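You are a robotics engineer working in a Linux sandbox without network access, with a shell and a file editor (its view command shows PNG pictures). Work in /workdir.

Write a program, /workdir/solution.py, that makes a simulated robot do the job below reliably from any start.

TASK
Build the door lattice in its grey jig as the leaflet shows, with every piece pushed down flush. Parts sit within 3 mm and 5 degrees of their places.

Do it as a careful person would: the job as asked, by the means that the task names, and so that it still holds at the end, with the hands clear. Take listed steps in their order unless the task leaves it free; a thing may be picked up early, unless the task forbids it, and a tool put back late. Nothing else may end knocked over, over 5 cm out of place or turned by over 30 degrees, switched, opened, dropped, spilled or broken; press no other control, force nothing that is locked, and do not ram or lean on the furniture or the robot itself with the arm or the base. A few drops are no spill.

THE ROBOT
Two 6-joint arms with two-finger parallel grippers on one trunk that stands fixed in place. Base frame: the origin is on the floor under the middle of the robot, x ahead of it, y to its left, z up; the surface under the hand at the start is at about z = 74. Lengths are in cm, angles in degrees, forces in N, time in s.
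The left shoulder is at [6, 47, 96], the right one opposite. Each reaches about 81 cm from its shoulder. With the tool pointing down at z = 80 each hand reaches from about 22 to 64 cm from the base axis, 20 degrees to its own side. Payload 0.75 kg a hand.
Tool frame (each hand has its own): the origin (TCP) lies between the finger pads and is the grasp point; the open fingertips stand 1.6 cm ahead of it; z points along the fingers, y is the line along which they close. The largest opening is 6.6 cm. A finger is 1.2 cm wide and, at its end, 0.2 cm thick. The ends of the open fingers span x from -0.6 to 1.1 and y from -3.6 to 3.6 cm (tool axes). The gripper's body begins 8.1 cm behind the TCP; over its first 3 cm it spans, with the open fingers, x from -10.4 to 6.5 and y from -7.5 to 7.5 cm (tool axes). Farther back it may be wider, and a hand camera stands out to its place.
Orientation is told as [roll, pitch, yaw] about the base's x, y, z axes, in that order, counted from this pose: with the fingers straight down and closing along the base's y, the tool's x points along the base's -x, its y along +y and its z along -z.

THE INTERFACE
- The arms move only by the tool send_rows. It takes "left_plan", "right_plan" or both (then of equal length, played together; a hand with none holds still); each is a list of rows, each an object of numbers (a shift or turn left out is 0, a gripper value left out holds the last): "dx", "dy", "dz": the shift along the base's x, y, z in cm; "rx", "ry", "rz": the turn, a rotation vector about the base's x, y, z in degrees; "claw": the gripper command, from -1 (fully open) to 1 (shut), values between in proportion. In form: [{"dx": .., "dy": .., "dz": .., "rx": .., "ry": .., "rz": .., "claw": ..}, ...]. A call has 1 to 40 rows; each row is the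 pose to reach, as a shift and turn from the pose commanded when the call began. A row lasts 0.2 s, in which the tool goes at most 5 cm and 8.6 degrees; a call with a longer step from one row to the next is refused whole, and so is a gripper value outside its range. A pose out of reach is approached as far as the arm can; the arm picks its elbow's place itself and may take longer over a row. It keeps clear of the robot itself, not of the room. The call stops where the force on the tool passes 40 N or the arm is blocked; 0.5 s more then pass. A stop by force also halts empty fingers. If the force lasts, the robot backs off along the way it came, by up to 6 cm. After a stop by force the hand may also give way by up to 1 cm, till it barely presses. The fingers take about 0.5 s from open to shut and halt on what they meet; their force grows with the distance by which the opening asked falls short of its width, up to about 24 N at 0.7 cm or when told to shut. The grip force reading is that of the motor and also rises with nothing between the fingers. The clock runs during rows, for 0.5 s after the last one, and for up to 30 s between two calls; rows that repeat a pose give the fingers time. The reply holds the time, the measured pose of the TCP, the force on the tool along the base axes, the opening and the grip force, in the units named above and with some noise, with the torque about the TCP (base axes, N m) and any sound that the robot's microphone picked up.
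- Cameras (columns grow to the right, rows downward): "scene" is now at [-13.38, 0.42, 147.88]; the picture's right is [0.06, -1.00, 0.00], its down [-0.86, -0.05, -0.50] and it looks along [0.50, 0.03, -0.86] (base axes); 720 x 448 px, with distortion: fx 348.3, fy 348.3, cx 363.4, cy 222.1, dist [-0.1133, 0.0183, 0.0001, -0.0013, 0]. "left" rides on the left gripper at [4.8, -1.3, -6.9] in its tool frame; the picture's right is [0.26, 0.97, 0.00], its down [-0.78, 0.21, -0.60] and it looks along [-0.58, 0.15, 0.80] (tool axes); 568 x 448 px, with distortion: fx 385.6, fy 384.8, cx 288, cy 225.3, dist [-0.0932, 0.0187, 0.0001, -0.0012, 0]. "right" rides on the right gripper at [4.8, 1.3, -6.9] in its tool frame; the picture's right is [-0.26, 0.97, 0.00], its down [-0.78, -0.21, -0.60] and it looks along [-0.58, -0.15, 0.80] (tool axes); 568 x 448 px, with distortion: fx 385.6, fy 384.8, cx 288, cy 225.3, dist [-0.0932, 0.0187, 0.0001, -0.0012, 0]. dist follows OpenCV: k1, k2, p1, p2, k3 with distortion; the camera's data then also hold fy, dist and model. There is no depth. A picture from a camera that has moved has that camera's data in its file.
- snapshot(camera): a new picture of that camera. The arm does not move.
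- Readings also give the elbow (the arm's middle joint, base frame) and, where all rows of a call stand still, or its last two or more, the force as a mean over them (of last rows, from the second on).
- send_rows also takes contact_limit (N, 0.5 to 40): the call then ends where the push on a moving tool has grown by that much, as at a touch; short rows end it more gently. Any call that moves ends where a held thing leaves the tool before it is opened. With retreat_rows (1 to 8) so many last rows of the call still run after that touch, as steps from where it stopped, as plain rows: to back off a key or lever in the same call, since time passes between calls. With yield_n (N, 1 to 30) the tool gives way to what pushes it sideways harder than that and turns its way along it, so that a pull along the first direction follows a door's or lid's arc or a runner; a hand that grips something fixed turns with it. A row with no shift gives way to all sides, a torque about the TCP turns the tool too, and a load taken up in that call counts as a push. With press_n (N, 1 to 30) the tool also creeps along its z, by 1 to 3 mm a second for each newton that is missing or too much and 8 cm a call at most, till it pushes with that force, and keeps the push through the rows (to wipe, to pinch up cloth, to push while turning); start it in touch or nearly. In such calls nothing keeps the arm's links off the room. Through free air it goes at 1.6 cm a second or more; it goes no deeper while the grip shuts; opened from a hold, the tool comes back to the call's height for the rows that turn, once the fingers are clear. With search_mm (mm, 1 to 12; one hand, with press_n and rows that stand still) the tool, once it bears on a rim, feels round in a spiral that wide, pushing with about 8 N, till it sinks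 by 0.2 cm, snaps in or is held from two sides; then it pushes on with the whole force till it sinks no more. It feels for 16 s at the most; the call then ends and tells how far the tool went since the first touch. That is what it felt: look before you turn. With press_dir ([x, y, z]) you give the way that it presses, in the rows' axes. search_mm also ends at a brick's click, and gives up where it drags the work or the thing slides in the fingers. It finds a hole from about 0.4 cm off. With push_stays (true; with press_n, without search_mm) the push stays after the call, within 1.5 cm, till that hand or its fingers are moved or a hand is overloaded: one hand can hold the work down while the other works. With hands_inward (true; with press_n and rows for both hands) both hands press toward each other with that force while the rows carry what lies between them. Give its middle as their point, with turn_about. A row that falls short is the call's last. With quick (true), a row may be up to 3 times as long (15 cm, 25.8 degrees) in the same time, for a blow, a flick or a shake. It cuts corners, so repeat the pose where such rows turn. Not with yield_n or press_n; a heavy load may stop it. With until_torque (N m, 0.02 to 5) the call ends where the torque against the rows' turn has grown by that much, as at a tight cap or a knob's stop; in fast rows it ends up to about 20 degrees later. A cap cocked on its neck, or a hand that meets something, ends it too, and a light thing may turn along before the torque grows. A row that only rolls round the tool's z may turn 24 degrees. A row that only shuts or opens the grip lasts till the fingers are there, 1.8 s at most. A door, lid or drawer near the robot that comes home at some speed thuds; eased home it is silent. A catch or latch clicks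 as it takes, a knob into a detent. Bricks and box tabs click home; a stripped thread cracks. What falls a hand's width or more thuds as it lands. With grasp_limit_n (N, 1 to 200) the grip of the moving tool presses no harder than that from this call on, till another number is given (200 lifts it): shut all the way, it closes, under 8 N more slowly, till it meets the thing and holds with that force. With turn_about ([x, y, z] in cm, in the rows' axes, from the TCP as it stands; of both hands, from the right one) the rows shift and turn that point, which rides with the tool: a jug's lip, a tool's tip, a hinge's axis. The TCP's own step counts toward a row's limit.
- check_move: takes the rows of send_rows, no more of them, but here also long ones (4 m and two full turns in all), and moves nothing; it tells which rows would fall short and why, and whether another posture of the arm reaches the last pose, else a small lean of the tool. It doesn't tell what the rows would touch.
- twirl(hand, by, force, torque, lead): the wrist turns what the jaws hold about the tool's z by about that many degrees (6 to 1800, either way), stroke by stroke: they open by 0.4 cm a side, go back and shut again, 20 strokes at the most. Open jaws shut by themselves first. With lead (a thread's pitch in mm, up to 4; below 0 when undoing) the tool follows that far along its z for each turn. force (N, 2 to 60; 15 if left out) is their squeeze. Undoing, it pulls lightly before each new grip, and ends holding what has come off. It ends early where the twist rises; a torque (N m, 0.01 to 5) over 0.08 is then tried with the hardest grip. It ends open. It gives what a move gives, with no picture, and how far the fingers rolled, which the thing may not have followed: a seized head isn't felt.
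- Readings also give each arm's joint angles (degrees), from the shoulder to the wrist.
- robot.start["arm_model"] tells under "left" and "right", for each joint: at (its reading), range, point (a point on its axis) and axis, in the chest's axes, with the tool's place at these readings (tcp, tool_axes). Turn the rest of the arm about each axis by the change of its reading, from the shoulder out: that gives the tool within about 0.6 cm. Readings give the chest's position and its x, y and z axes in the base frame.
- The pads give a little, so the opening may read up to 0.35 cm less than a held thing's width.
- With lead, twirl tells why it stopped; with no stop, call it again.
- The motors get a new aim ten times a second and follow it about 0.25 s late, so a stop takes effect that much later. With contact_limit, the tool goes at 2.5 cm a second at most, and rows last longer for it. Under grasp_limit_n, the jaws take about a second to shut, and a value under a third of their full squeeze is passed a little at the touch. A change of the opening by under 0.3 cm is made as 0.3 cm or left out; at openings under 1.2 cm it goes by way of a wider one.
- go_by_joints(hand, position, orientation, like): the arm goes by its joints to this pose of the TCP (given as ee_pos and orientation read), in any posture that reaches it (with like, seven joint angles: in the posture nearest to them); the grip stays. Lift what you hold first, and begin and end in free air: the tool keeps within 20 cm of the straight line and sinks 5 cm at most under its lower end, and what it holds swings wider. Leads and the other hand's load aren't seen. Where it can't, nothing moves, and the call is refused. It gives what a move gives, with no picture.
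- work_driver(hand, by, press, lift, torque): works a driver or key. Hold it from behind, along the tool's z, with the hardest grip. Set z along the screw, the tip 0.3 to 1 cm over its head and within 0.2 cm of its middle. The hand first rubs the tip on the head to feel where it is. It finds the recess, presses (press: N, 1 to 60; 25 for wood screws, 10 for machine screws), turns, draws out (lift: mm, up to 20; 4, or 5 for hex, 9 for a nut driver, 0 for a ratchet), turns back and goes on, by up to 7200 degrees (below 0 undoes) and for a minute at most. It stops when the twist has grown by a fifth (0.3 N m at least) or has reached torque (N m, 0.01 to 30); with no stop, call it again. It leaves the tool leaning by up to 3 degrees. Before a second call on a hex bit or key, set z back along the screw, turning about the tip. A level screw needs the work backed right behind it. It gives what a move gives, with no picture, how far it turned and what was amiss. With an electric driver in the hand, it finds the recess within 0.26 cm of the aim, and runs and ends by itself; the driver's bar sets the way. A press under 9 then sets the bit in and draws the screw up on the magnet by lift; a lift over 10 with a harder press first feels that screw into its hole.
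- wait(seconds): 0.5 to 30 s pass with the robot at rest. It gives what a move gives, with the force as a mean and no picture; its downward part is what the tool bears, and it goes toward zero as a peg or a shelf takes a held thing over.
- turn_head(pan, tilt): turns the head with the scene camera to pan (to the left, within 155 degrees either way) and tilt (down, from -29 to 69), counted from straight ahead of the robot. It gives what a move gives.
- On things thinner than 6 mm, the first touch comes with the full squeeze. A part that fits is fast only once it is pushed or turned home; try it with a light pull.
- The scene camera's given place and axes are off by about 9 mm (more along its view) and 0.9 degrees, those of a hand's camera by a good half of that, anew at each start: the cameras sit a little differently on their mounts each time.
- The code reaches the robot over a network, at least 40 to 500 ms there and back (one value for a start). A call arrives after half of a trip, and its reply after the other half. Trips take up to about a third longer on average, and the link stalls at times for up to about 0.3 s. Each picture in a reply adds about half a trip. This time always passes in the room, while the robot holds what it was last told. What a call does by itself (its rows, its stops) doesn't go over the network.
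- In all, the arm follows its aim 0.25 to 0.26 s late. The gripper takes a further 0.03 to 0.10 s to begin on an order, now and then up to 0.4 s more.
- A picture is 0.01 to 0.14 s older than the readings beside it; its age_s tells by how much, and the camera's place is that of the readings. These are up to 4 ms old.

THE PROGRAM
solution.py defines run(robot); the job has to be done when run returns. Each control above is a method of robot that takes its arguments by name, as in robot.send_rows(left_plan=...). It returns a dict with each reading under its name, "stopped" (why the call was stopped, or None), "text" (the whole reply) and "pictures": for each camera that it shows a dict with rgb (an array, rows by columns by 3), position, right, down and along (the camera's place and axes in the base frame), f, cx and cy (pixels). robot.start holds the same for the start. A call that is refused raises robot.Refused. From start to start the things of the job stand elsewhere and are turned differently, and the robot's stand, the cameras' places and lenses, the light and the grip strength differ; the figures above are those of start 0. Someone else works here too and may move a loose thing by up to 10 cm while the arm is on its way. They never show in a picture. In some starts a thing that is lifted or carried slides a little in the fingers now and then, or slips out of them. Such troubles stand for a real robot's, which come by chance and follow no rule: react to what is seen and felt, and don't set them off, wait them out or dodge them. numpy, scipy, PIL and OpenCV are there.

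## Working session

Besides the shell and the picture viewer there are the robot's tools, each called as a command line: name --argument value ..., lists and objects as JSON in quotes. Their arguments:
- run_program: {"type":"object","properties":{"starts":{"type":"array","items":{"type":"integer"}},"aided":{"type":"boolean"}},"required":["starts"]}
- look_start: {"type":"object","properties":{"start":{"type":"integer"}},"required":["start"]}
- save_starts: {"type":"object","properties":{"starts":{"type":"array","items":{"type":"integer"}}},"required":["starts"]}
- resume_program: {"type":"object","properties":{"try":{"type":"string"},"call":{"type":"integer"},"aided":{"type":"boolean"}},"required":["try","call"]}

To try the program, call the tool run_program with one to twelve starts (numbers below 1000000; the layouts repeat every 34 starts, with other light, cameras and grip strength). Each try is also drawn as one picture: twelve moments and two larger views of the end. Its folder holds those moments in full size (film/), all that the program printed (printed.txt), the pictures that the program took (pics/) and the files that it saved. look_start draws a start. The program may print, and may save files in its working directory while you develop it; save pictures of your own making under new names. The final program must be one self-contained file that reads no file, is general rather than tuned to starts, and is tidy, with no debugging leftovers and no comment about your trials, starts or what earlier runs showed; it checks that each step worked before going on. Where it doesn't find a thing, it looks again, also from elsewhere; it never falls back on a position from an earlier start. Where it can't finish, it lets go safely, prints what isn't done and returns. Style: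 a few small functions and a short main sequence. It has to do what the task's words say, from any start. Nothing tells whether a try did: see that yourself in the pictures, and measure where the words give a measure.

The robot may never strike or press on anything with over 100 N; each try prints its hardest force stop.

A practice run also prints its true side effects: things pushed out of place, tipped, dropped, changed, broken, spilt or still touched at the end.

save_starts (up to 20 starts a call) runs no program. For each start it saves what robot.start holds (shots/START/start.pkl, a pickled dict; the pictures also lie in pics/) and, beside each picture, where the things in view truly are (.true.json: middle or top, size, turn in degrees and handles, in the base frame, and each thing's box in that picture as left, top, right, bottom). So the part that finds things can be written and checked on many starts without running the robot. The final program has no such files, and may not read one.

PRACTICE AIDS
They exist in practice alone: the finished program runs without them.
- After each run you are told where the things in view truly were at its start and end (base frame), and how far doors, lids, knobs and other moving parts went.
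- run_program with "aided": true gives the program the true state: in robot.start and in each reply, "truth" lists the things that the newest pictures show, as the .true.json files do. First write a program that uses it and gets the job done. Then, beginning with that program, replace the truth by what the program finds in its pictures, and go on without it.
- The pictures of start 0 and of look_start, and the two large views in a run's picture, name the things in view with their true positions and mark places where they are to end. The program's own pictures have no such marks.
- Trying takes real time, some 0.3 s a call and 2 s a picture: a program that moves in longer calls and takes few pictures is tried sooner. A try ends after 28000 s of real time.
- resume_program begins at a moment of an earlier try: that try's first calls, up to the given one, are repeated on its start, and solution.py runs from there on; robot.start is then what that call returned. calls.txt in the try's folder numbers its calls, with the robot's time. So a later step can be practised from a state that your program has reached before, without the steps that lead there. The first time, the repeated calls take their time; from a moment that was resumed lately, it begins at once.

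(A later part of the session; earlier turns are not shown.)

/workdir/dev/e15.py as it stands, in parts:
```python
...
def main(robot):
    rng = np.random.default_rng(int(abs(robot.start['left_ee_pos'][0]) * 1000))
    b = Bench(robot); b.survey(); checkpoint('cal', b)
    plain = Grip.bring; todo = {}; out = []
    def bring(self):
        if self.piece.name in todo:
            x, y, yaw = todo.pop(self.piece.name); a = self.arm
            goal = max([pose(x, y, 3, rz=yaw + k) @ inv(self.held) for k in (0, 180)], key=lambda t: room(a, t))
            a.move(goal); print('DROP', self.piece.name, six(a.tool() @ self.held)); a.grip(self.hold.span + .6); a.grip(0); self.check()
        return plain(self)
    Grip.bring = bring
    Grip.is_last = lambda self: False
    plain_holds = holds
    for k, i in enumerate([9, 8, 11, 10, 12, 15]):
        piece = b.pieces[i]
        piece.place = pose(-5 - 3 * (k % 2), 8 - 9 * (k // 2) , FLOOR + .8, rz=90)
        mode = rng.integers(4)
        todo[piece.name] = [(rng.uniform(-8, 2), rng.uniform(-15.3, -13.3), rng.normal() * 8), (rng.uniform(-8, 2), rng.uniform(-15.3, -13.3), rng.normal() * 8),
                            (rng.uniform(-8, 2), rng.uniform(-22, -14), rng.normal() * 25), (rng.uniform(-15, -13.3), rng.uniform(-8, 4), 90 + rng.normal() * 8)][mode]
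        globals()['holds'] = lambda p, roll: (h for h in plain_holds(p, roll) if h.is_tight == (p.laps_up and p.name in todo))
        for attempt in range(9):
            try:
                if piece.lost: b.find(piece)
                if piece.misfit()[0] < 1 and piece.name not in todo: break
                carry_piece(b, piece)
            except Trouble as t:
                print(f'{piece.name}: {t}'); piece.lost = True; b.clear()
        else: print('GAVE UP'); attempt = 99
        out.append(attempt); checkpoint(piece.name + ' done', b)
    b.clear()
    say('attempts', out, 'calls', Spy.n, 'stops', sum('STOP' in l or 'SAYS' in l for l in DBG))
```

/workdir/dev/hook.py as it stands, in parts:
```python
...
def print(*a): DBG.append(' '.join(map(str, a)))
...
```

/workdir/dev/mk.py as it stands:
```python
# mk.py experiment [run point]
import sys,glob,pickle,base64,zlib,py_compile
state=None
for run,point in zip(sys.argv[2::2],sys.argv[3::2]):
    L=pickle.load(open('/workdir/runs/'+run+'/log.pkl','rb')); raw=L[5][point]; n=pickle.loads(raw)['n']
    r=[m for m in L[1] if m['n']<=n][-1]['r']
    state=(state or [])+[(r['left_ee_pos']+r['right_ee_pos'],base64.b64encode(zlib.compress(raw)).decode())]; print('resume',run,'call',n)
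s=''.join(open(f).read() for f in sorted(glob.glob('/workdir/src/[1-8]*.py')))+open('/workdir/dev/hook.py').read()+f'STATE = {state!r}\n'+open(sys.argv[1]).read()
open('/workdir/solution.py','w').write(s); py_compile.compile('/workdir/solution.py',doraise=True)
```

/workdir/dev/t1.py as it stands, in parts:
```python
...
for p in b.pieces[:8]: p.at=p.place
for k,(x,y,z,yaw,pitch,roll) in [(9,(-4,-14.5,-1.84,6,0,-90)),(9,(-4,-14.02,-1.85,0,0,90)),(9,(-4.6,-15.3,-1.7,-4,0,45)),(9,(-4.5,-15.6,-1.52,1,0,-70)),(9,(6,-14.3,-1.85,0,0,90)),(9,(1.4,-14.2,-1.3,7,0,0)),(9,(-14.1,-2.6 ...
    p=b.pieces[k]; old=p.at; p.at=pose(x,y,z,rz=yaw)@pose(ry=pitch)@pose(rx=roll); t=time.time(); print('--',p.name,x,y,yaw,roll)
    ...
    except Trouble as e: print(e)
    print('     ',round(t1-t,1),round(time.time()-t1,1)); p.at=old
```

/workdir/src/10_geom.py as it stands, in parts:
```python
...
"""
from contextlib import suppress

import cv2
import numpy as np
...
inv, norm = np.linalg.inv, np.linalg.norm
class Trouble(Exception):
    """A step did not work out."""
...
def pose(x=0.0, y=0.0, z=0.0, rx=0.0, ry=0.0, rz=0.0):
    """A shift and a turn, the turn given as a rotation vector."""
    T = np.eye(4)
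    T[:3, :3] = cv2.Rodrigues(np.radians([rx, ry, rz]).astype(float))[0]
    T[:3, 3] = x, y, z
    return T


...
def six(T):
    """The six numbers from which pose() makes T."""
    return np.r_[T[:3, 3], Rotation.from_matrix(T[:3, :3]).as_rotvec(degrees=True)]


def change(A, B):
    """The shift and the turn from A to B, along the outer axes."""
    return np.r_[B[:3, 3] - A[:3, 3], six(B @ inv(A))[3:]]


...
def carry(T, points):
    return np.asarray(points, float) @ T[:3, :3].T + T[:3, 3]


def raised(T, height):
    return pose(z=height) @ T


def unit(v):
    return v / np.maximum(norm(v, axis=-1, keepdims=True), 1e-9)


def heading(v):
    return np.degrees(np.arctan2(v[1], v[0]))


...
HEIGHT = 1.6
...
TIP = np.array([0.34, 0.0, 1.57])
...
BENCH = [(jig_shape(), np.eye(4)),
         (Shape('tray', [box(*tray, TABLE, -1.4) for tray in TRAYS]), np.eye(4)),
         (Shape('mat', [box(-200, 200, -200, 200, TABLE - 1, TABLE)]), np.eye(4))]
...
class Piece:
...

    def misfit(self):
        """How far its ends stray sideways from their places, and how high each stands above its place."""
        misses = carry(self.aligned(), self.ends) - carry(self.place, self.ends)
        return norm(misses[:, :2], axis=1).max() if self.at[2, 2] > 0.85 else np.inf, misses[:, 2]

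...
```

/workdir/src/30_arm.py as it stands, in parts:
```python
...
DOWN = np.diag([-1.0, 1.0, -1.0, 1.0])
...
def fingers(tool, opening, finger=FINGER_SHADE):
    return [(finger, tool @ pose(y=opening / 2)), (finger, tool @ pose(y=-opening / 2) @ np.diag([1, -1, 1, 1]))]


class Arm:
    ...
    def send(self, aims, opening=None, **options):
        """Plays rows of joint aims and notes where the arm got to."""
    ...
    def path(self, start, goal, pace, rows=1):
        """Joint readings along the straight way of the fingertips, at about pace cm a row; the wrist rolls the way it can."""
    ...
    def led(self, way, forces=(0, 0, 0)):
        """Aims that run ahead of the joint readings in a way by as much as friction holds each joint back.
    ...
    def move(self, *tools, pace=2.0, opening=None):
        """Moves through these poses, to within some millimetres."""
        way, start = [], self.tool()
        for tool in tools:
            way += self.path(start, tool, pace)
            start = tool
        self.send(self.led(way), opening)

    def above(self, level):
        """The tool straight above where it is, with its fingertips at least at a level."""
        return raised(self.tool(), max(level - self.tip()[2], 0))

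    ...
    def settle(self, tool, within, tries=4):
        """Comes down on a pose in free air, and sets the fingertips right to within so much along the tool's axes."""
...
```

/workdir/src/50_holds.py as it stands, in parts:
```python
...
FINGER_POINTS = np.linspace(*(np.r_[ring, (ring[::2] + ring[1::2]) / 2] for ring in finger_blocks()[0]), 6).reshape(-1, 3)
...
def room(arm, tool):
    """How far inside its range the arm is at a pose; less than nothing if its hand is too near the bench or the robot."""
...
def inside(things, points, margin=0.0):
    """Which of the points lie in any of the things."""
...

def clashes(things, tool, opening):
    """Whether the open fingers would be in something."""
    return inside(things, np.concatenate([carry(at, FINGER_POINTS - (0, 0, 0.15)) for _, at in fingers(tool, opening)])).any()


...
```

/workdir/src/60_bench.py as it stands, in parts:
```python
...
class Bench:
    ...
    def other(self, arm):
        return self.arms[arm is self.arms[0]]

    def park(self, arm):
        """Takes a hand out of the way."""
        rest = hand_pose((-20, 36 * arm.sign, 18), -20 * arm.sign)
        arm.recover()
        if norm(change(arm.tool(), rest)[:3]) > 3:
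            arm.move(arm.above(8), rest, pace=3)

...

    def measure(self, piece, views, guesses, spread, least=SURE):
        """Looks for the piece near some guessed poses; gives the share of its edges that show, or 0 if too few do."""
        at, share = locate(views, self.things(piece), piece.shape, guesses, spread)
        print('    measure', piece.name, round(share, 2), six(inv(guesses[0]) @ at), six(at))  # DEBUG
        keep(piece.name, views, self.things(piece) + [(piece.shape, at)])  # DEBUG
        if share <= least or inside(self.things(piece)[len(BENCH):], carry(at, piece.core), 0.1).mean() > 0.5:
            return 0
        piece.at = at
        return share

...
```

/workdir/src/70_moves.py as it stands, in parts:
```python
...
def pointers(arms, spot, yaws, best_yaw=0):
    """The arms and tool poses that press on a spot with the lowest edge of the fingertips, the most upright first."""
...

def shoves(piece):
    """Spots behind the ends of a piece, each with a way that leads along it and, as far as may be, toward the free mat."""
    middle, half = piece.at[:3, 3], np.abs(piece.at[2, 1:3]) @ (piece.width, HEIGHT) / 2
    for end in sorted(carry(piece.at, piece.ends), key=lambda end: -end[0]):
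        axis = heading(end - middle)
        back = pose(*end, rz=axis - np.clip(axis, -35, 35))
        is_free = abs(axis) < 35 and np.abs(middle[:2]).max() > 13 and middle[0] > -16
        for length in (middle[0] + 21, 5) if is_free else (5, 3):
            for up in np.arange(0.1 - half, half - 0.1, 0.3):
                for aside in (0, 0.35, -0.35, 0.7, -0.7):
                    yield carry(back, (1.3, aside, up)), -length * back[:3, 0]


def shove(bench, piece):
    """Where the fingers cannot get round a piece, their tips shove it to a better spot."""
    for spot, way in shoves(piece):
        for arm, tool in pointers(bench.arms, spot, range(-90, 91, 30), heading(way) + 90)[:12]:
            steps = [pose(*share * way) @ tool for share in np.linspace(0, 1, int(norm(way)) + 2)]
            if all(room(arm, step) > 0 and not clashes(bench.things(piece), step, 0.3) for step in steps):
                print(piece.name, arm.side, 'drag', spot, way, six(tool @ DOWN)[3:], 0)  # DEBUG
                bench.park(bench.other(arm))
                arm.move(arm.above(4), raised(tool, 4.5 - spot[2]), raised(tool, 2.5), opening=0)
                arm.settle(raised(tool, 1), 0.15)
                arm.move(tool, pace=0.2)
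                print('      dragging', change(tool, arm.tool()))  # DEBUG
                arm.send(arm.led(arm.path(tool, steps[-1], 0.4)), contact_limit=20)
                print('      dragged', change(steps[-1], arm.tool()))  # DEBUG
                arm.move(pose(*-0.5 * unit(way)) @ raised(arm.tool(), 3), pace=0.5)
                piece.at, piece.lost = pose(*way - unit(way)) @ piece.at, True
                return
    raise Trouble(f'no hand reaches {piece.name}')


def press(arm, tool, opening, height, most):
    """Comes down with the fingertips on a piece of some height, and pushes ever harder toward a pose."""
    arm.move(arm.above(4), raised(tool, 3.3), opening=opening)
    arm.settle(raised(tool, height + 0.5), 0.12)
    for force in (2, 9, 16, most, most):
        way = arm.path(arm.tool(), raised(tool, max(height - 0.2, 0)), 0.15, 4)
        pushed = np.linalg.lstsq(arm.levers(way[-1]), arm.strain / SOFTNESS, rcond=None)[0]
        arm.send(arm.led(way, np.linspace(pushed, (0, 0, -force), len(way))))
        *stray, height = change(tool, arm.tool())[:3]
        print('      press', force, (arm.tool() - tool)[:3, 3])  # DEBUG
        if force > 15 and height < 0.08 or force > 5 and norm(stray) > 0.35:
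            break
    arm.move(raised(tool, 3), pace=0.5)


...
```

```bash
cd /workdir && python3 - <<'E'
def sub(f,a,b,n=1):
    s=open(f).read(); assert s.count(a)>=1,(f,a); assert n!=1 or s.count(a)==1,(f,a,s.count(a)); open(f,'w').write(s.replace(a,b))
M='src/70_moves.py'
s=open(M).read(); i=s.index('def shoves('); j=s.index('def shove(')
s=s[:i]+'''def shoves(piece):
    """Spots behind the ends of a piece, each with a way that leads along it and, as far as may be, toward the free mat."""
    middle, half = piece.at[:3, 3], np.abs(piece.at[2, 1:3]) @ (piece.width, HEIGHT) / 2
    in_jig = np.abs(middle[:2]).max() < 13
    for end in sorted(carry(piece.at, piece.ends), key=lambda end: -end[0]):
        axis = heading(end - middle)
        back = pose(*end, rz=axis - np.clip(axis, -30, 30))
        lengths = (5, 3) if in_jig else (max(middle[0] + 21, 5), 5) if abs(axis) < 30 else (6,) if abs(axis) < 110 else ()
        for length, up, aside in product(lengths, np.arange(0.1 - half, half - 0.1, 0.3), (0, 0.3, -0.3, 0.6, -0.6)):
            yield carry(back, (0.55 + half, aside, up)), -length * back[:3, 0]


'''+s[j:]
open(M,'w').write(s)
sub(M,"heading(way) + 90)[:12]:","heading(way) + 90)[:40]:")
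sub('src/10_geom.py',"from contextlib import suppress\n","from contextlib import suppress\nfrom itertools import product\n")
E
python3 dev/t1.py
```

```text
-- strip 2 -4 -14.5 6 -90
strip 2 right drag [  0.96 -14.06  -1.99] [-17.  -0.  -0.] [ 15.69 -15.69  89.  ] 0
      0.1 0.1
-- strip 2 -4 -14.02 0 90
strip 2 right drag [  0.98 -14.02  -2.  ] [-17.  -0.  -0.] [ 19.61 -19.61  88.44] 0
      0.1 0.1
-- strip 2 -4.6 -15.3 -4 45
strip 2 right drag [  0.87 -15.59  -2.04] [-16.4  -0.   -0. ] [  0.   0. -90.] 0
      0.1 0.6
-- strip 2 -4.5 -15.6 1 -70
strip 2 right drag [  0.74 -15.53  -1.93] [-16.5  -0.   -0. ] [  0.   0. -90.] 0
      0.1 0.1
-- strip 2 6 -14.3 0 90
strip 2 right drag [ 10.98 -14.6   -2.  ] [-27.  -0.  -0.] [ 18.3  -31.7   58.05] 0
      0.1 0.3
-- strip 2 1.4 -14.2 7 0
strip 2 right (0, 2.2, -0.4, -90, 25) [ 6.6 -6.6 -0.1] 12.8
      1.5 0.0
-- strip 2 -14.1 -2.6 89 89
strip 2 right drag [-14.12   2.59  -2.01] [-3.09 -5.14 -0.  ] [  0. -20.   0.] 0
      0.1 0.4
-- strip 2 -14.8 -0.7 -83 89
strip 2 right drag [-14.04  -5.68  -2.01] [-3.61  4.79 -0.  ] [  0. -25.   0.] 0
      0.1 0.3
-- strip 2 -7 -18.7 0 89
strip 2 right (-90, -1.4, 0.0, 180, 0) [-19.   0.   3.] 2.1
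      0.1 0.0
-- strip 1 7.4 5.5 -45 90
strip 1 left drag [4.23 9.23 0.8 ] [ 1.29 -4.83 -0.  ] [-22.99 -39.83 -56.91] 0
      0.1 1.4
-- strip 1 7.4 5.5 90 90
strip 1 left drag [ 7.8  10.38  0.8 ] [-2.5  -4.33 -0.  ] [-10.47 -39.07 -28.76] 0
      0.1 0.1
-- bar 6 0 14.4 0 90
no hand reaches bar 6
      0.1 1.2
-- bar 6 -14.1 0 90 90
bar 6 left drag [-13.93  12.69  -2.  ] [-3.  -5.2 -0. ] [  0. -35.   0.] 0
      0.2 0.2
-- ring 1 -5 -15.8 0 8
ring 1 right (0, 0, 0, 90, 0) [-20.    0.   -1.3] 8.5
      0.9 0.0
```

```bash
cd /workdir && sed -i "s/        out.append(attempt); checkpoint(piece.name + ' done', b)/        out.append(attempt); checkpoint(piece.name + ' done', b)\n        if attempt == 99: break/" dev/e15.py && python3 dev/mk.py dev/e15.py
```

```text
(no output)
```

run_program --starts '[1,3,5,11,13,14]'

```text
start 1: the program ran to its end; ended at 1535 s after 649 calls; force stops 0; side effects: none; picture: runs/039_start1/film.png
truly, at the start (base frame, cm): 
truly, at the end (base frame, cm): 
attempts [4, 4, 4, 3, 3, 99] calls 649 stops 1

start 3: the program ran to its end; ended at 1266 s after 574 calls; force stops 0; side effects: none; picture: runs/039_start3/film.png
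truly, at the start (base frame, cm): 
truly, at the end (base frame, cm): 
attempts [3, 3, 4, 3, 3, 4] calls 574 stops 0

start 5: the program ran to its end; ended at 1330 s after 732 calls; force stops 0; side effects: none; picture: runs/039_start5/film.png
truly, at the start (base frame, cm): 
truly, at the end (base frame, cm): 
attempts [3, 3, 4, 3, 4, 99] calls 732 stops 0

start 11: the program ran to its end; ended at 1083 s after 540 calls; force stops 0; side effects: none; picture: runs/039_start11/film.png
truly, at the start (base frame, cm): 
truly, at the end (base frame, cm): 
attempts [2, 2, 3, 3, 4, 99] calls 540 stops 0

start 13: the program ran to its end; ended at 702 s after 343 calls; force stops 8, the hardest at 51 N; side effects: none; picture: runs/039_start13/film.png
truly, at the start (base frame, cm): 
truly, at the end (base frame, cm): 
attempts [2, 2, 99] calls 343 stops 8

start 14: the program ran to its end; ended at 1112 s after 523 calls; force stops 0; side effects: none; picture: runs/039_start14/film.png
truly, at the start (base frame, cm): 
truly, at the end (base frame, cm): 
attempts [3, 2, 3, 3, 5, 3] calls 523 stops 0
```

```bash
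cd /workdir; python3 dev/k3.py 039_start1 'strip 8' 7 | cut -c1-400;  python3 dev/k3.py 039_start5 'strip 8' 6 | cut -c1-400; python3 dev/k3.py 039_start11 'strip 8' 6 | cut -c1-400; python3 dev/k3.py 039_start13 'strip 4' 5 | cut -c1-500; python3 dev/k3.py 039_start14 'strip 5' 5 | cut -c1-400; grep -h -A3 " drag " runs/039*/dbg.txt | grep -c dragged; grep -h "threaded\|gripped 3\|gripped 0.0" runs/039*/dbg.txt | tr -s ' ' | cut -c1-60 | paste - - | head -30
```

```text
== 039_start1 strip 8
right (0, 0.0, 0.0, 0, 0) ->-8.,-10. c1.0: M47 0.95(4.3,-28.4,-1.00 y-0 p-0 r-0) g0.43 DROP(1.7,-13.8,2.99 y-176 p0 r-0) T: is not in the fingers M48 0.99(1.6,-13.8,-1.26 y-177 p-0 r-1)
DRAG r  7.16 -14.16 -1.97 | -5. -0. -0. | 15.69 -27.18 58.57 d-0.11 0.01 -0.02 d0.07 -0.06 0.01 M49 1.0(-2.1,-13.4,-1.29 y180 p-0 r-2)
DRAG r  3.44 -14.05 -1.99 | -5. -0. -0. | 19.61 -19.61 88.44 d0.17 0.11 1.57 d0.31 -0.17 0.18 M50 1.0(-5.8,-13.4,-1.33 y180 p-0 r-2) T:o hand reaches strip 8 M51 1.0(-5.9,-13.4,-1.33 y180 p-0 r-1) T:o hand reaches strip 8 M52 1.0(-5.9,-13.4,-1.33 y-180 p-0 r-1) T:o hand reaches strip 8 M53 1.0(-5.9,-13.5,-1.29 y-180 p-0 r-2) T:o hand reaches strip 8 M54 1.0(-5.9,-13.4,-1.31 y-180 p-0 r-2) T:o hand
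== 039_start5 strip 8
right (0, 0.0, 0.0, 0, 0) ->-8.,-10. c0.9: M46 0.94(4.3,-28.4,-1.00 y-0 p-0 r-0) g0.43 DROP(1.7,-13.8,3.00 y-177 p0 r-0) T: is not in the fingers M47 0.45(1.2,-14.3,-1.88 y-176 p-0 r-0) k0.74 k0.75 M48 0.49(-4.1,-12.4,0.21 y-74 p-10 r4) k0.52 k0.74 M49 0.53(-3.5,-12.2,-0.08 y-69 p-17 r37) k0.64 k0.72 M50 0.49(-4.1,-12.6,0.06 y102 p9 r175) k0.53 k0.75 M51 0.52(-4.1,-12.5,0.00 y-77 p-10 r3) k0.73 k0
left (-90, -1.4, 0.0, 0, 0) ->-19.,0. c1.3: M54 0.17(0.0,23.5,1.62 y-5 p2 r36) M55 0.58(0.2,24.2,1.48 y0 p0 r32) k0.53 k0.67 M56 0.8(-0.6,21.9,2.74 y-0 p0 r27)
left (0, 0.0, 0.0, 180, 10) ->-20.,0. c5.0: M57 0.05(-0.3,22.3,2.93 y-1 p-0 r27) M58 0.62(-0.9,22.0,2.69 y-0 p0 r27) k0.54 k0.69 M59 0.74(-1.3,22.2,2.87 y-0 p0 r-27)
left (0, 0.0, 0.0, 0, 10) ->-20.,0. c5.0: M60 0.01(-1.5,22.2,2.90 y-0 p0 r-27) M61 0.63(-1.6,21.7,3.17 y0 p-0 r-23) k0.54 k0.7 M62 0.78(-0.7,21.9,2.88 y0 p-0 r29)
left (-90, 1.4, 0.0, 0, 0) ->-19.,0. c1.5: M63 0.09(-0.7,22.1,2.94 y2 p1 r-151) M64 0.75(-1.1,21.2,3.15 y-0 p0 r28) k0.54 k0.71 M65 0.78(-1.0,22.4,2.50 y-0 p0 r-155)
left (180, -1.4, 0.0, 180, 0) ->-19.,0. c2.0: M66 0.3(-0.9,22.5,2.51 y-0 p-0 r-155) M67 0.66(-0.9,22.1,2.66 y-0 p0 r-154) k0.73 k0.49 M68 0.97(-3.8,8.4,-0.42 y-72 p-22 r-176)
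== 039_start11 strip 8
right (0, 0.0, 0.0, 0, 0) ->-8.,-10. c1.1: M39 0.95(4.3,-28.4,-1.00 y-0 p0 r-0) g0.43 DROP(-13.7,3.6,3.39 y-91 p-1 r0) T: is not in the fingers M40 0.98(-13.5,3.4,-1.31 y-90 p0 r1) T:o hand reaches strip 8 M41 1.0(-13.5,3.4,-1.31 y-90 p-0 r1) T:o hand reaches strip 8 M42 1.0(-13.5,3.4,-1.29 y-90 p0 r2) T:o hand reaches strip 8 M43 0.99(-13.5,3.4,-1.28 y-90 p-0 r2) T:o hand reaches strip 8 M44 1.0(
== 039_start13 strip 4
right (0, 2.2, 0.2, 90, 10) ->-5.,-1. c11.7: M12 0.92(-7.7,-28.4,-1.00 y-0 p0 r-0) TH0.95 -0.06 0.04 -0.03 g3.78 DROP(-14.1,0.7,3.01 y-80 p0 r0) T: is not in the fingers M14 0.48(-15.1,0.3,-2.47 y-86 p1 r1) k0.97 M15 0.95(-14.6,0.2,-1.85 y-85 p0 r-90)
DRAG r -14.03 -4.75 -1.99 | -3.44 4.92 -0. | 0. -25. 0. d-0.05 0.02 1.47 !!STOP 203 stopped in row 6 (right hand): the force on the tool passed its limit at 40 N (the readings are from  T: right arm was stopped M16 0.98(-14.6,0.2,-1.85 y-85 p-0 r-90)
DRAG r -14.03 -4.75 -2. | -3.44 4.91 -0. | 0. -25. 0. d0.02 0.04 1.5 !!STOP 222 stopped in row 5 (right hand): the force on the tool passed its limit at 50 N (the readings are from  T: right arm was stopped M17 0.98(-14.6,0.2,-1.85 y-85 p0 r-90)
DRAG r -14.03 -4.75 -2. | -3.44 4.92 -0. | 0. -25. 0. d0. 0.07 1.5 !!STOP 241 stopped in row 5 (right hand): the force on the tool passed its limit at 49 N (the readings are from  T: right arm was stopped M18 0.98(-14.6,0.2,-1.85 y-85 p0 r-90)
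DRAG r -14.05 -4.76 -2. | -3.43 4.92 -0. | 0. -25. 0. d0.01 -0.11 1.5 !!STOP 260 stopped in row 3 (right hand): the force on the tool passed its limit at 48 N (the readings are from  T: right arm was stopped M19 0.99(-14.6,0.2,-1.85 y-85 p-0 r-90)
== 039_start14 strip 5
right (0, 0.0, 0.0, 0, 10) ->-5.,-10. c1.3: M28 0.41(4.0,-17.6,-1.00 y0 p-0 r-0) M29 0.51(4.4,-18.4,-1.35 y0 p0 r-0) k0.92 M30 0.7(4.1,-18.0,-1.12 y1 p1 r45)
right (-90, -1.4, 0.0, 180, 0) ->-19.,0. c2.4: M31 0.68(4.0,-17.9,-1.08 y0 p0 r45) g0.4 T: is not in the fingers M32 0.96(4.3,-17.6,-0.99 y-0 p0 r-2)
right (0, 0.0, 0.0, 180, 10) ->-5.,-10. c1.3: M33 0.9(4.3,-17.6,-0.99 y-0 p0 r-2) g0.42 DROP(-14.9,3.8,3.10 y-93 p-0 r-0) T: is not in the fingers M34 0.51(-16.2,3.8,-2.43 y-94 p-0 r5) k0.96 M35 0.99(-15.7,3.9,-1.84 y85 p0 r-90)
right (90, -1.4, 0.0, 0, 0) ->-19.,0. c1.6: M36 1.0(-15.7,3.9,-1.86 y85 p0 r-90) g1.48 S37 0.87(-18.9,0.2,2.94 y1 p-1 r-45)
left (0, 2.0, 0.0, 0, 0) ->-20.,0. c5.9: g0.4 S38 0.88(-20.2,0.2,2.46 y-135 p0 r-0)
6
 threaded [ 0.07 0.11 -0.04 0.19 0.12 -0.27] 4.41	 gripped 3.78 [ 0.09 0.1 -0.06 0.34 0.21 -0.13]
 threaded [ 0.04 0.13 -0.03 0.18 0.02 -0.08] 4.41	 gripped 3.78 [ 0.06 0.11 -0.06 0.27 0.02 -0.08]
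 threaded [-0.03 0.09 0.06 0.1 -0.1 -0.17] 4.37	 gripped 3.78 [ 0. 0.07 0.02 0.2 -0.1 -0.17]
 threaded [ 0.09 0.1 0.09 0.15 -0.11 0.09] 4.41	 gripped 3.78 [ 0.09 0.1 0.04 0.25 -0.11 0.09]
 threaded [0.12 0.15 0.05 0.18 0.06 0.02] 4.39	 gripped 3.78 [ 0.15 0.07 -0.01 0.28 0.15 0.02]
 threaded [ 0.1 0.19 -0.01 -0.11 0.23 -0.2 ] 4.39	 gripped 3.78 [ 0.15 0.05 -0.07 0.16 0.22 0.05]
 threaded [-0.03 0.18 0.03 0.08 -0.02 0.01] 4.36	 gripped 3.78 [-0.02 0.1 -0.02 0.28 -0.03 0.01]
 threaded [ 0.12 0.22 0.17 -0.41 0.15 0.06] 4.39	 gripped 3.78 [0.18 0.03 0.09 0. 0.13 0.16]
 threaded [ 0.06 0.12 0.03 0.11 0.28 -0.38] 4.39	 gripped 3.78 [ 0.08 0.09 -0.02 0.28 0.37 -0.31]
 threaded [ 0.09 0.1 -0.02 -0.09 0.18 -0.27] 4.39	 gripped 3.78 [ 0.13 0.07 -0.06 0.25 0.08 -0. ]
 threaded [-0.03 0.17 0.11 -0.15 -0.02 0.13] 4.39	 gripped 3.78 [ 0.02 0.1 0.02 0.16 -0.03 0.13]
 threaded [ 0.01 0.07 -0. 0.3 0.11 0.01] 4.41	 gripped 3.78 [ 0.06 0.09 -0.03 0.17 0.33 0.1 ]
 threaded [0.05 0.05 0.02 0.08 0.17 0.3 ] 4.41	 gripped 3.78 [ 0.06 0.09 -0.02 0.17 0.16 0.29]
 threaded [ 0.09 0.18 0.19 0.29 0.19 -0.09] 4.35	 gripped 3.78 [ 0.12 0.08 0.11 0.46 0.1 -0.18]
 threaded [0.07 0.09 0.03 0.02 0.12 0.02] 4.41	 gripped 3.78 [0.11 0.07 0.01 0.12 0.22 0.02]
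 threaded [ 0.15 0.14 -0.01 0.15 0.29 -0.15] 4.39	 gripped 3.8 [ 0.2 0.09 -0.06 0.22 0.39 0.14]
 threaded [ 0.06 0.13 -0.02 0.2 0.1 -0.15] 4.37	 gripped 3.8 [ 0.13 0.1 -0.11 0.45 -0. 0.1 ]
 threaded [-0.05 0.14 0.11 0.24 0.21 -0.13] 4.39	 gripped 3.8 [-0.02 0.11 0.07 0.34 0.21 -0.13]
 threaded [-0. 0.15 0.02 -0.16 0.07 0.18] 4.39	 gripped 3.8 [ 0.06 0.08 -0.04 0.14 -0.03 0.19]
 threaded [ 0.11 0.06 -0.03 -0.01 0.2 0.06] 4.4	 gripped 3.78 [ 0.06 0.08 -0.08 0.19 0.29 0.05]
 threaded [-0.01 0.09 -0.01 -0.02 0.12 -0.25] 4.39	 gripped 3.78 [-0.01 0.09 -0.01 0.03 0.02 -0.17]
 threaded [-0.04 0.13 0.07 -0.17 -0.11 0.14] 4.39	 gripped 3.78 [ 0.02 0.06 0.03 0.24 -0.01 0.15]
 threaded [-0.07 0.14 -0.02 0.17 -0.13 0.07] 4.36	 gripped 3.78 [-0.04 0.1 -0.04 0.27 -0.13 0.07]
```

```bash
cd /workdir && python3 - <<'E'
def sub(f,a,b,n=1):
    s=open(f).read(); assert s.count(a)>=1,(f,a); assert n!=1 or s.count(a)==1,(f,a,s.count(a)); open(f,'w').write(s.replace(a,b))
G,A,H,B,M,N='src/10_geom.py','src/30_arm.py','src/50_holds.py','src/60_bench.py','src/70_moves.py','src/80_main.py'
s=open(M).read(); i=s.index('def shoves('); j=s.index('def press(')
s=s[:i]+'''def shoves(piece):
    """Spots behind the ends of a piece, each with a way along the jig's walls that leads out to the free mat."""
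    middle, half = piece.at[:3, 3], piece.thickness() / 2
    for end in sorted(carry(piece.at, piece.ends), key=lambda end: -end[0]):
        back = pose(*end, rz=np.clip(90 * np.round(heading(end - middle) / 90), -90, 90))
        ahead = -back[:3, 0]
        out = 18 - 6 * ahead[0] - (2 * middle - end) @ ahead if np.abs(middle[:2]).max() > 13 else 0
        for length, up, aside in product((max(out, 5), 4), np.linspace(0.1 - half, half - 0.15, 3), (0, 0.5, -0.5, 0.9, -0.9)):
            yield carry(back, (0.7 + half, aside, up)), length * ahead


def shove_paths(bench, piece):
    """Arms, and ways for their fingertips, that would meet the piece from behind and nothing else."""
    itself, others = [(piece.shape, piece.at)], bench.things(piece)
    for spot, way in shoves(piece):
        for arm, tool in pointers(bench.arms, spot, range(-90, 91, 30), heading(way) + 90)[:50]:
            steps = [pose(*share * way) @ tool for share in np.linspace(0, 1, int(norm(way)) + 2)]
            if (not clashes(itself, tool, 0) and any(clashes(itself, step, 0) for step in steps[1:4]) and
                    all(room(arm, step) > 0 and not clashes(others, step, 0, 0.2) for step in steps)):
                yield arm, tool, way


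def shove(bench, piece):
    """Where the fingers cannot get round a piece, their tips shove it to a better spot."""
    arm, tool, way = next(islice(shove_paths(bench, piece), piece.tried.count('shove'), None), (None,) * 3)
    if arm is None:
        raise Trouble(f'no hand reaches {piece.name}')
    piece.tried.append('shove')
    print(piece.name, arm.side, 'drag', carry(tool, TIP), way, six(tool @ DOWN)[3:], 0)  # DEBUG
    bench.park(bench.other(arm))
    arm.move(arm.above(4), raised(tool, 6), raised(tool, 3), opening=0)
    arm.settle(raised(tool, 2.3), 0.12)
    arm.move(raised(tool, 0.9), pace=0.2)
    print('      dragging', change(raised(tool, 0.9), arm.tool()))  # DEBUG
    if change(tool, arm.tool())[2] > 1.3:
        raise Trouble(f'the fingers do not get behind {piece.name}')
    arm.move(tool, pace=0.2)
    arm.send(arm.led(arm.path(tool, pose(*way) @ tool, 0.4)), contact_limit=20)
    print('      dragged', change(pose(*way) @ tool, arm.tool()))  # DEBUG
    arm.move(pose(*-0.5 * unit(way)) @ raised(arm.tool(), 3), pace=0.5)
    piece.at, piece.lost = pose(*way - unit(way)) @ piece.at, True


'''+s[j:]
open(M,'w').write(s)
sub(G,"import product","import islice, product")
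sub(G,'''    def misfit(self):''','''    def thickness(self):
        """Its height as it now lies."""
        return np.abs(self.at[2, 1:3]) @ (0 if self.is_ring else self.width, HEIGHT)

    def misfit(self):''')
sub(H,'''def clashes(things, tool, opening):
    """Whether the open fingers would be in something."""
    return inside(things, np.concatenate([carry(at, FINGER_POINTS - (0, 0, 0.15)) for _, at in fingers(tool, opening)])).any()
''','''def clashes(things, tool, opening, margin=0.0):
    """Whether the fingers would be in something."""
    points = np.concatenate([carry(at, FINGER_POINTS - (0, 0, 0.15)) for _, at in fingers(tool, opening)])
    return inside(things, points, margin).any()
''')
sub(B,"        if share <= least or inside(self.things(piece)[len(BENCH):], carry(at, piece.core), 0.1).mean() > 0.5:\n","        if share <= least or piece.lost and not self.could_lie(piece, at):\n")
sub(B,'''    def measure(self''','''    def could_lie(self, piece, at):
        """Whether the piece, in this pose, would rest on something and not be buried in another one."""
        things, core = self.things(piece), carry(at, piece.core)
        return inside(things, core - (0, 0, 0.5), 0.6).any() and inside(things[len(BENCH):], core, 0.1).mean() < 0.5

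    def measure(self''')
E
sed -i 's/for k,(x,y,z,yaw,pitch,roll) in \[/for k,(x,y,z,yaw,pitch,roll) in [(15,(-5.8,-13.45,-1.3,180,0,0)),(15,(3,-13.5,-1.3,180,0,0)),(15,(-13.5,3.4,-1.3,90,0,0)),(9,(-14.6,.2,-1.85,-85,0,-90)),/; s/p.at=old/p.at=old; p.tried=[]/' dev/t1.py; python3 dev/t1.py
```

```text
-- strip 8 -5.8 -13.45 180 0
strip 8 right drag [ -0.12 -14.35  -2.  ] [-14.02  -0.    -0.  ] [  0.   0. -90.] 0
      1.4 0.5
-- strip 8 3 -13.5 180 0
strip 8 right drag [  8.89 -14.04  -1.09] [-22.82  -0.    -0.  ] [ 15.69 -27.18  58.57] 0
      1.2 0.7
-- strip 8 -13.5 3.4 90 0
strip 8 right drag [-14.01   9.31  -1.16] [ -0.   -17.21  -0.  ] [  5.24 -19.54  29.69] 0
      1.5 1.3
-- strip 2 -14.6 0.2 -85 -90
strip 2 right drag [-13.82  -4.92  -1.64] [-0.   13.63 -0.  ] [  0. -30.   0.] 0
      0.1 1.0
-- strip 2 -4 -14.5 6 -90
strip 2 right drag [  1.11 -14.09  -1.91] [-15.84  -0.    -0.  ] [ 7.85 -7.85 89.75] 0
      0.1 0.3
-- strip 2 -4 -14.02 0 90
strip 2 right drag [  1.61 -14.52  -1.92] [-15.82  -0.    -0.  ] [  0. -10.   0.] 0
      0.1 0.3
-- strip 2 -4.6 -15.3 -4 45
strip 2 right drag [  1.02 -15.59  -1.73] [-15.23  -0.    -0.  ] [  0.   0. -90.] 0
      0.1 0.6
-- strip 2 -4.5 -15.6 1 -70
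strip 2 right drag [  0.89 -15.53  -1.93] [-15.32  -0.    -0.  ] [  0.   0. -90.] 0
      0.1 0.1
-- strip 2 6 -14.3 0 90
strip 2 right drag [ 11.33 -14.46  -1.6 ] [-25.82  -0.    -0.  ] [ 18.3  -31.7   58.05] 0
      0.1 0.5
-- strip 2 1.4 -14.2 7 0
strip 2 right (0, 2.2, -0.4, -90, 25) [ 6.6 -6.6 -0.1] 12.8
      1.5 0.0
-- strip 2 -14.1 -2.6 89 89
strip 2 right drag [-14.53   2.55  -1.88] [ -0.   -11.22  -0.  ] [  0.   0. -90.] 0
      0.1 0.8
-- strip 2 -14.8 -0.7 -83 89
strip 2 right drag [-13.87  -5.82  -1.64] [-0.   14.55 -0.  ] [  0. -30.   0.] 0
      0.1 0.8
-- strip 2 -7 -18.7 0 89
strip 2 right (-90, -1.4, 0.0, 180, 0) [-19.   0.   3.] 2.1
      0.1 0.0
-- strip 1 7.4 5.5 -45 90
strip 1 left drag [4.78 9.21 1.2 ] [-0. -5. -0.] [ -9.16 -34.19 -29.05] 0
      0.1 2.4
-- strip 1 7.4 5.5 90 90
strip 1 left drag [ 7.7  10.46  1.26] [-0. -5. -0.] [-11.51 -42.97 -28.5 ] 0
      0.1 0.5
-- bar 6 0 14.4 0 90
no hand reaches bar 6
      0.1 5.4
-- bar 6 -14.1 0 90 90
bar 6 left drag [-14.6  12.8  -2. ] [-0.  -6.2 -0. ] [0. 0. 0.] 0
      0.2 0.2
-- ring 1 -5 -15.8 0 8
ring 1 right (0, 0, 0, 90, 0) [-20.    0.   -1.3] 8.5
      1.0 0.0
```

```bash
cd /workdir && sed -i 's/any(clashes(itself, step, 0) for step in steps\[1:4\])/any(clashes(itself, step, 0, -0.12) for step in steps[1:4])/' src/70_moves.py && python3 dev/t1.py | head -24 && sed -i 's/piece.place = pose(-5 - 3 \* (k % 2), 8 - 9 \* (k \/\/ 2) , FLOOR + .8, rz=90)/piece.place = pose(-3 - 3 * (k % 3), 5 - 10 * (k \/\/ 3) , FLOOR + .8, rz=90)/; s/mode = rng.integers(4)/mode = rng.integers(1, 4)/; s/\* 1000))/* 1000) + 7)/' dev/e15.py && python3 dev/mk.py dev/e15.py && grep -n "piece.place =" dev/e15.py
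```

```text
-- strip 8 -5.8 -13.45 180 0
strip 8 right drag [ -0.12 -13.89  -1.2 ] [-14.02  -0.    -0.  ] [ 11.77 -11.77  89.44] 0
      1.3 1.0
-- strip 8 3 -13.5 180 0
no hand reaches strip 8
      1.1 4.4
-- strip 8 -13.5 3.4 90 0
strip 8 right drag [-14.01   9.31  -1.16] [ -0.   -17.21  -0.  ] [  5.24 -19.54  29.69] 0
      1.4 1.1
-- strip 2 -14.6 0.2 -85 -90
strip 2 right drag [-13.82  -4.92  -1.64] [-0.   13.63 -0.  ] [  0. -30.   0.] 0
      0.1 0.9
-- strip 2 -4 -14.5 6 -90
strip 2 right drag [  1.11 -14.09  -1.91] [-15.84  -0.    -0.  ] [ 7.85 -7.85 89.75] 0
      0.1 0.3
-- strip 2 -4 -14.02 0 90
strip 2 right drag [  1.61 -14.52  -1.92] [-15.82  -0.    -0.  ] [  0. -10.   0.] 0
      0.1 0.3
-- strip 2 -4.6 -15.3 -4 45
strip 2 right drag [  1.02 -15.59  -1.73] [-15.23  -0.    -0.  ] [  0.   0. -90.] 0
      0.1 0.6
-- strip 2 -4.5 -15.6 1 -70
strip 2 right drag [  0.89 -15.53  -1.93] [-15.32  -0.    -0.  ] [  0.   0. -90.] 0
      0.1 0.1
17:        piece.place = pose(-3 - 3 * (k % 3), 5 - 10 * (k // 3) , FLOOR + .8, rz=90)
```

run_program --starts '[1,3,5,11,13,14]'

```text
start 1: the program ran to its end; ended at 1515 s after 849 calls; force stops 0; side effects: none; picture: runs/040_start1/film.png
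truly, at the start (base frame, cm): 
truly, at the end (base frame, cm): 
attempts [99] calls 849 stops 0

start 3: the program ran to its end; ended at 1262 s after 592 calls; force stops 0; side effects: none; picture: runs/040_start3/film.png
truly, at the start (base frame, cm): 
truly, at the end (base frame, cm): 
attempts [3, 4, 2, 3, 4, 4] calls 592 stops 0

start 5: the program ran to its end; ended at 616 s after 302 calls; force stops 0; side effects: none; picture: runs/040_start5/film.png
truly, at the start (base frame, cm): 
truly, at the end (base frame, cm): 
attempts [3, 99] calls 302 stops 0

start 11: the program ran to its end; ended at 1060 s after 530 calls; force stops 0; side effects: none; picture: runs/040_start11/film.png
truly, at the start (base frame, cm): 
truly, at the end (base frame, cm): 
attempts [4, 2, 2, 4, 99] calls 530 stops 0

start 13: the program ran to its end; ended at 1426 s after 693 calls; force stops 0; side effects: none; picture: runs/040_start13/film.png
truly, at the start (base frame, cm): 
truly, at the end (base frame, cm): 
attempts [4, 4, 3, 4, 5, 5] calls 693 stops 1

start 14: the program ran to its end; ended at 1569 s after 723 calls; force stops 0; side effects: none; picture: runs/040_start14/film.png
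truly, at the start (base frame, cm): 
truly, at the end (base frame, cm): 
attempts [4, 5, 3, 3, 6, 6] calls 723 stops 0
```

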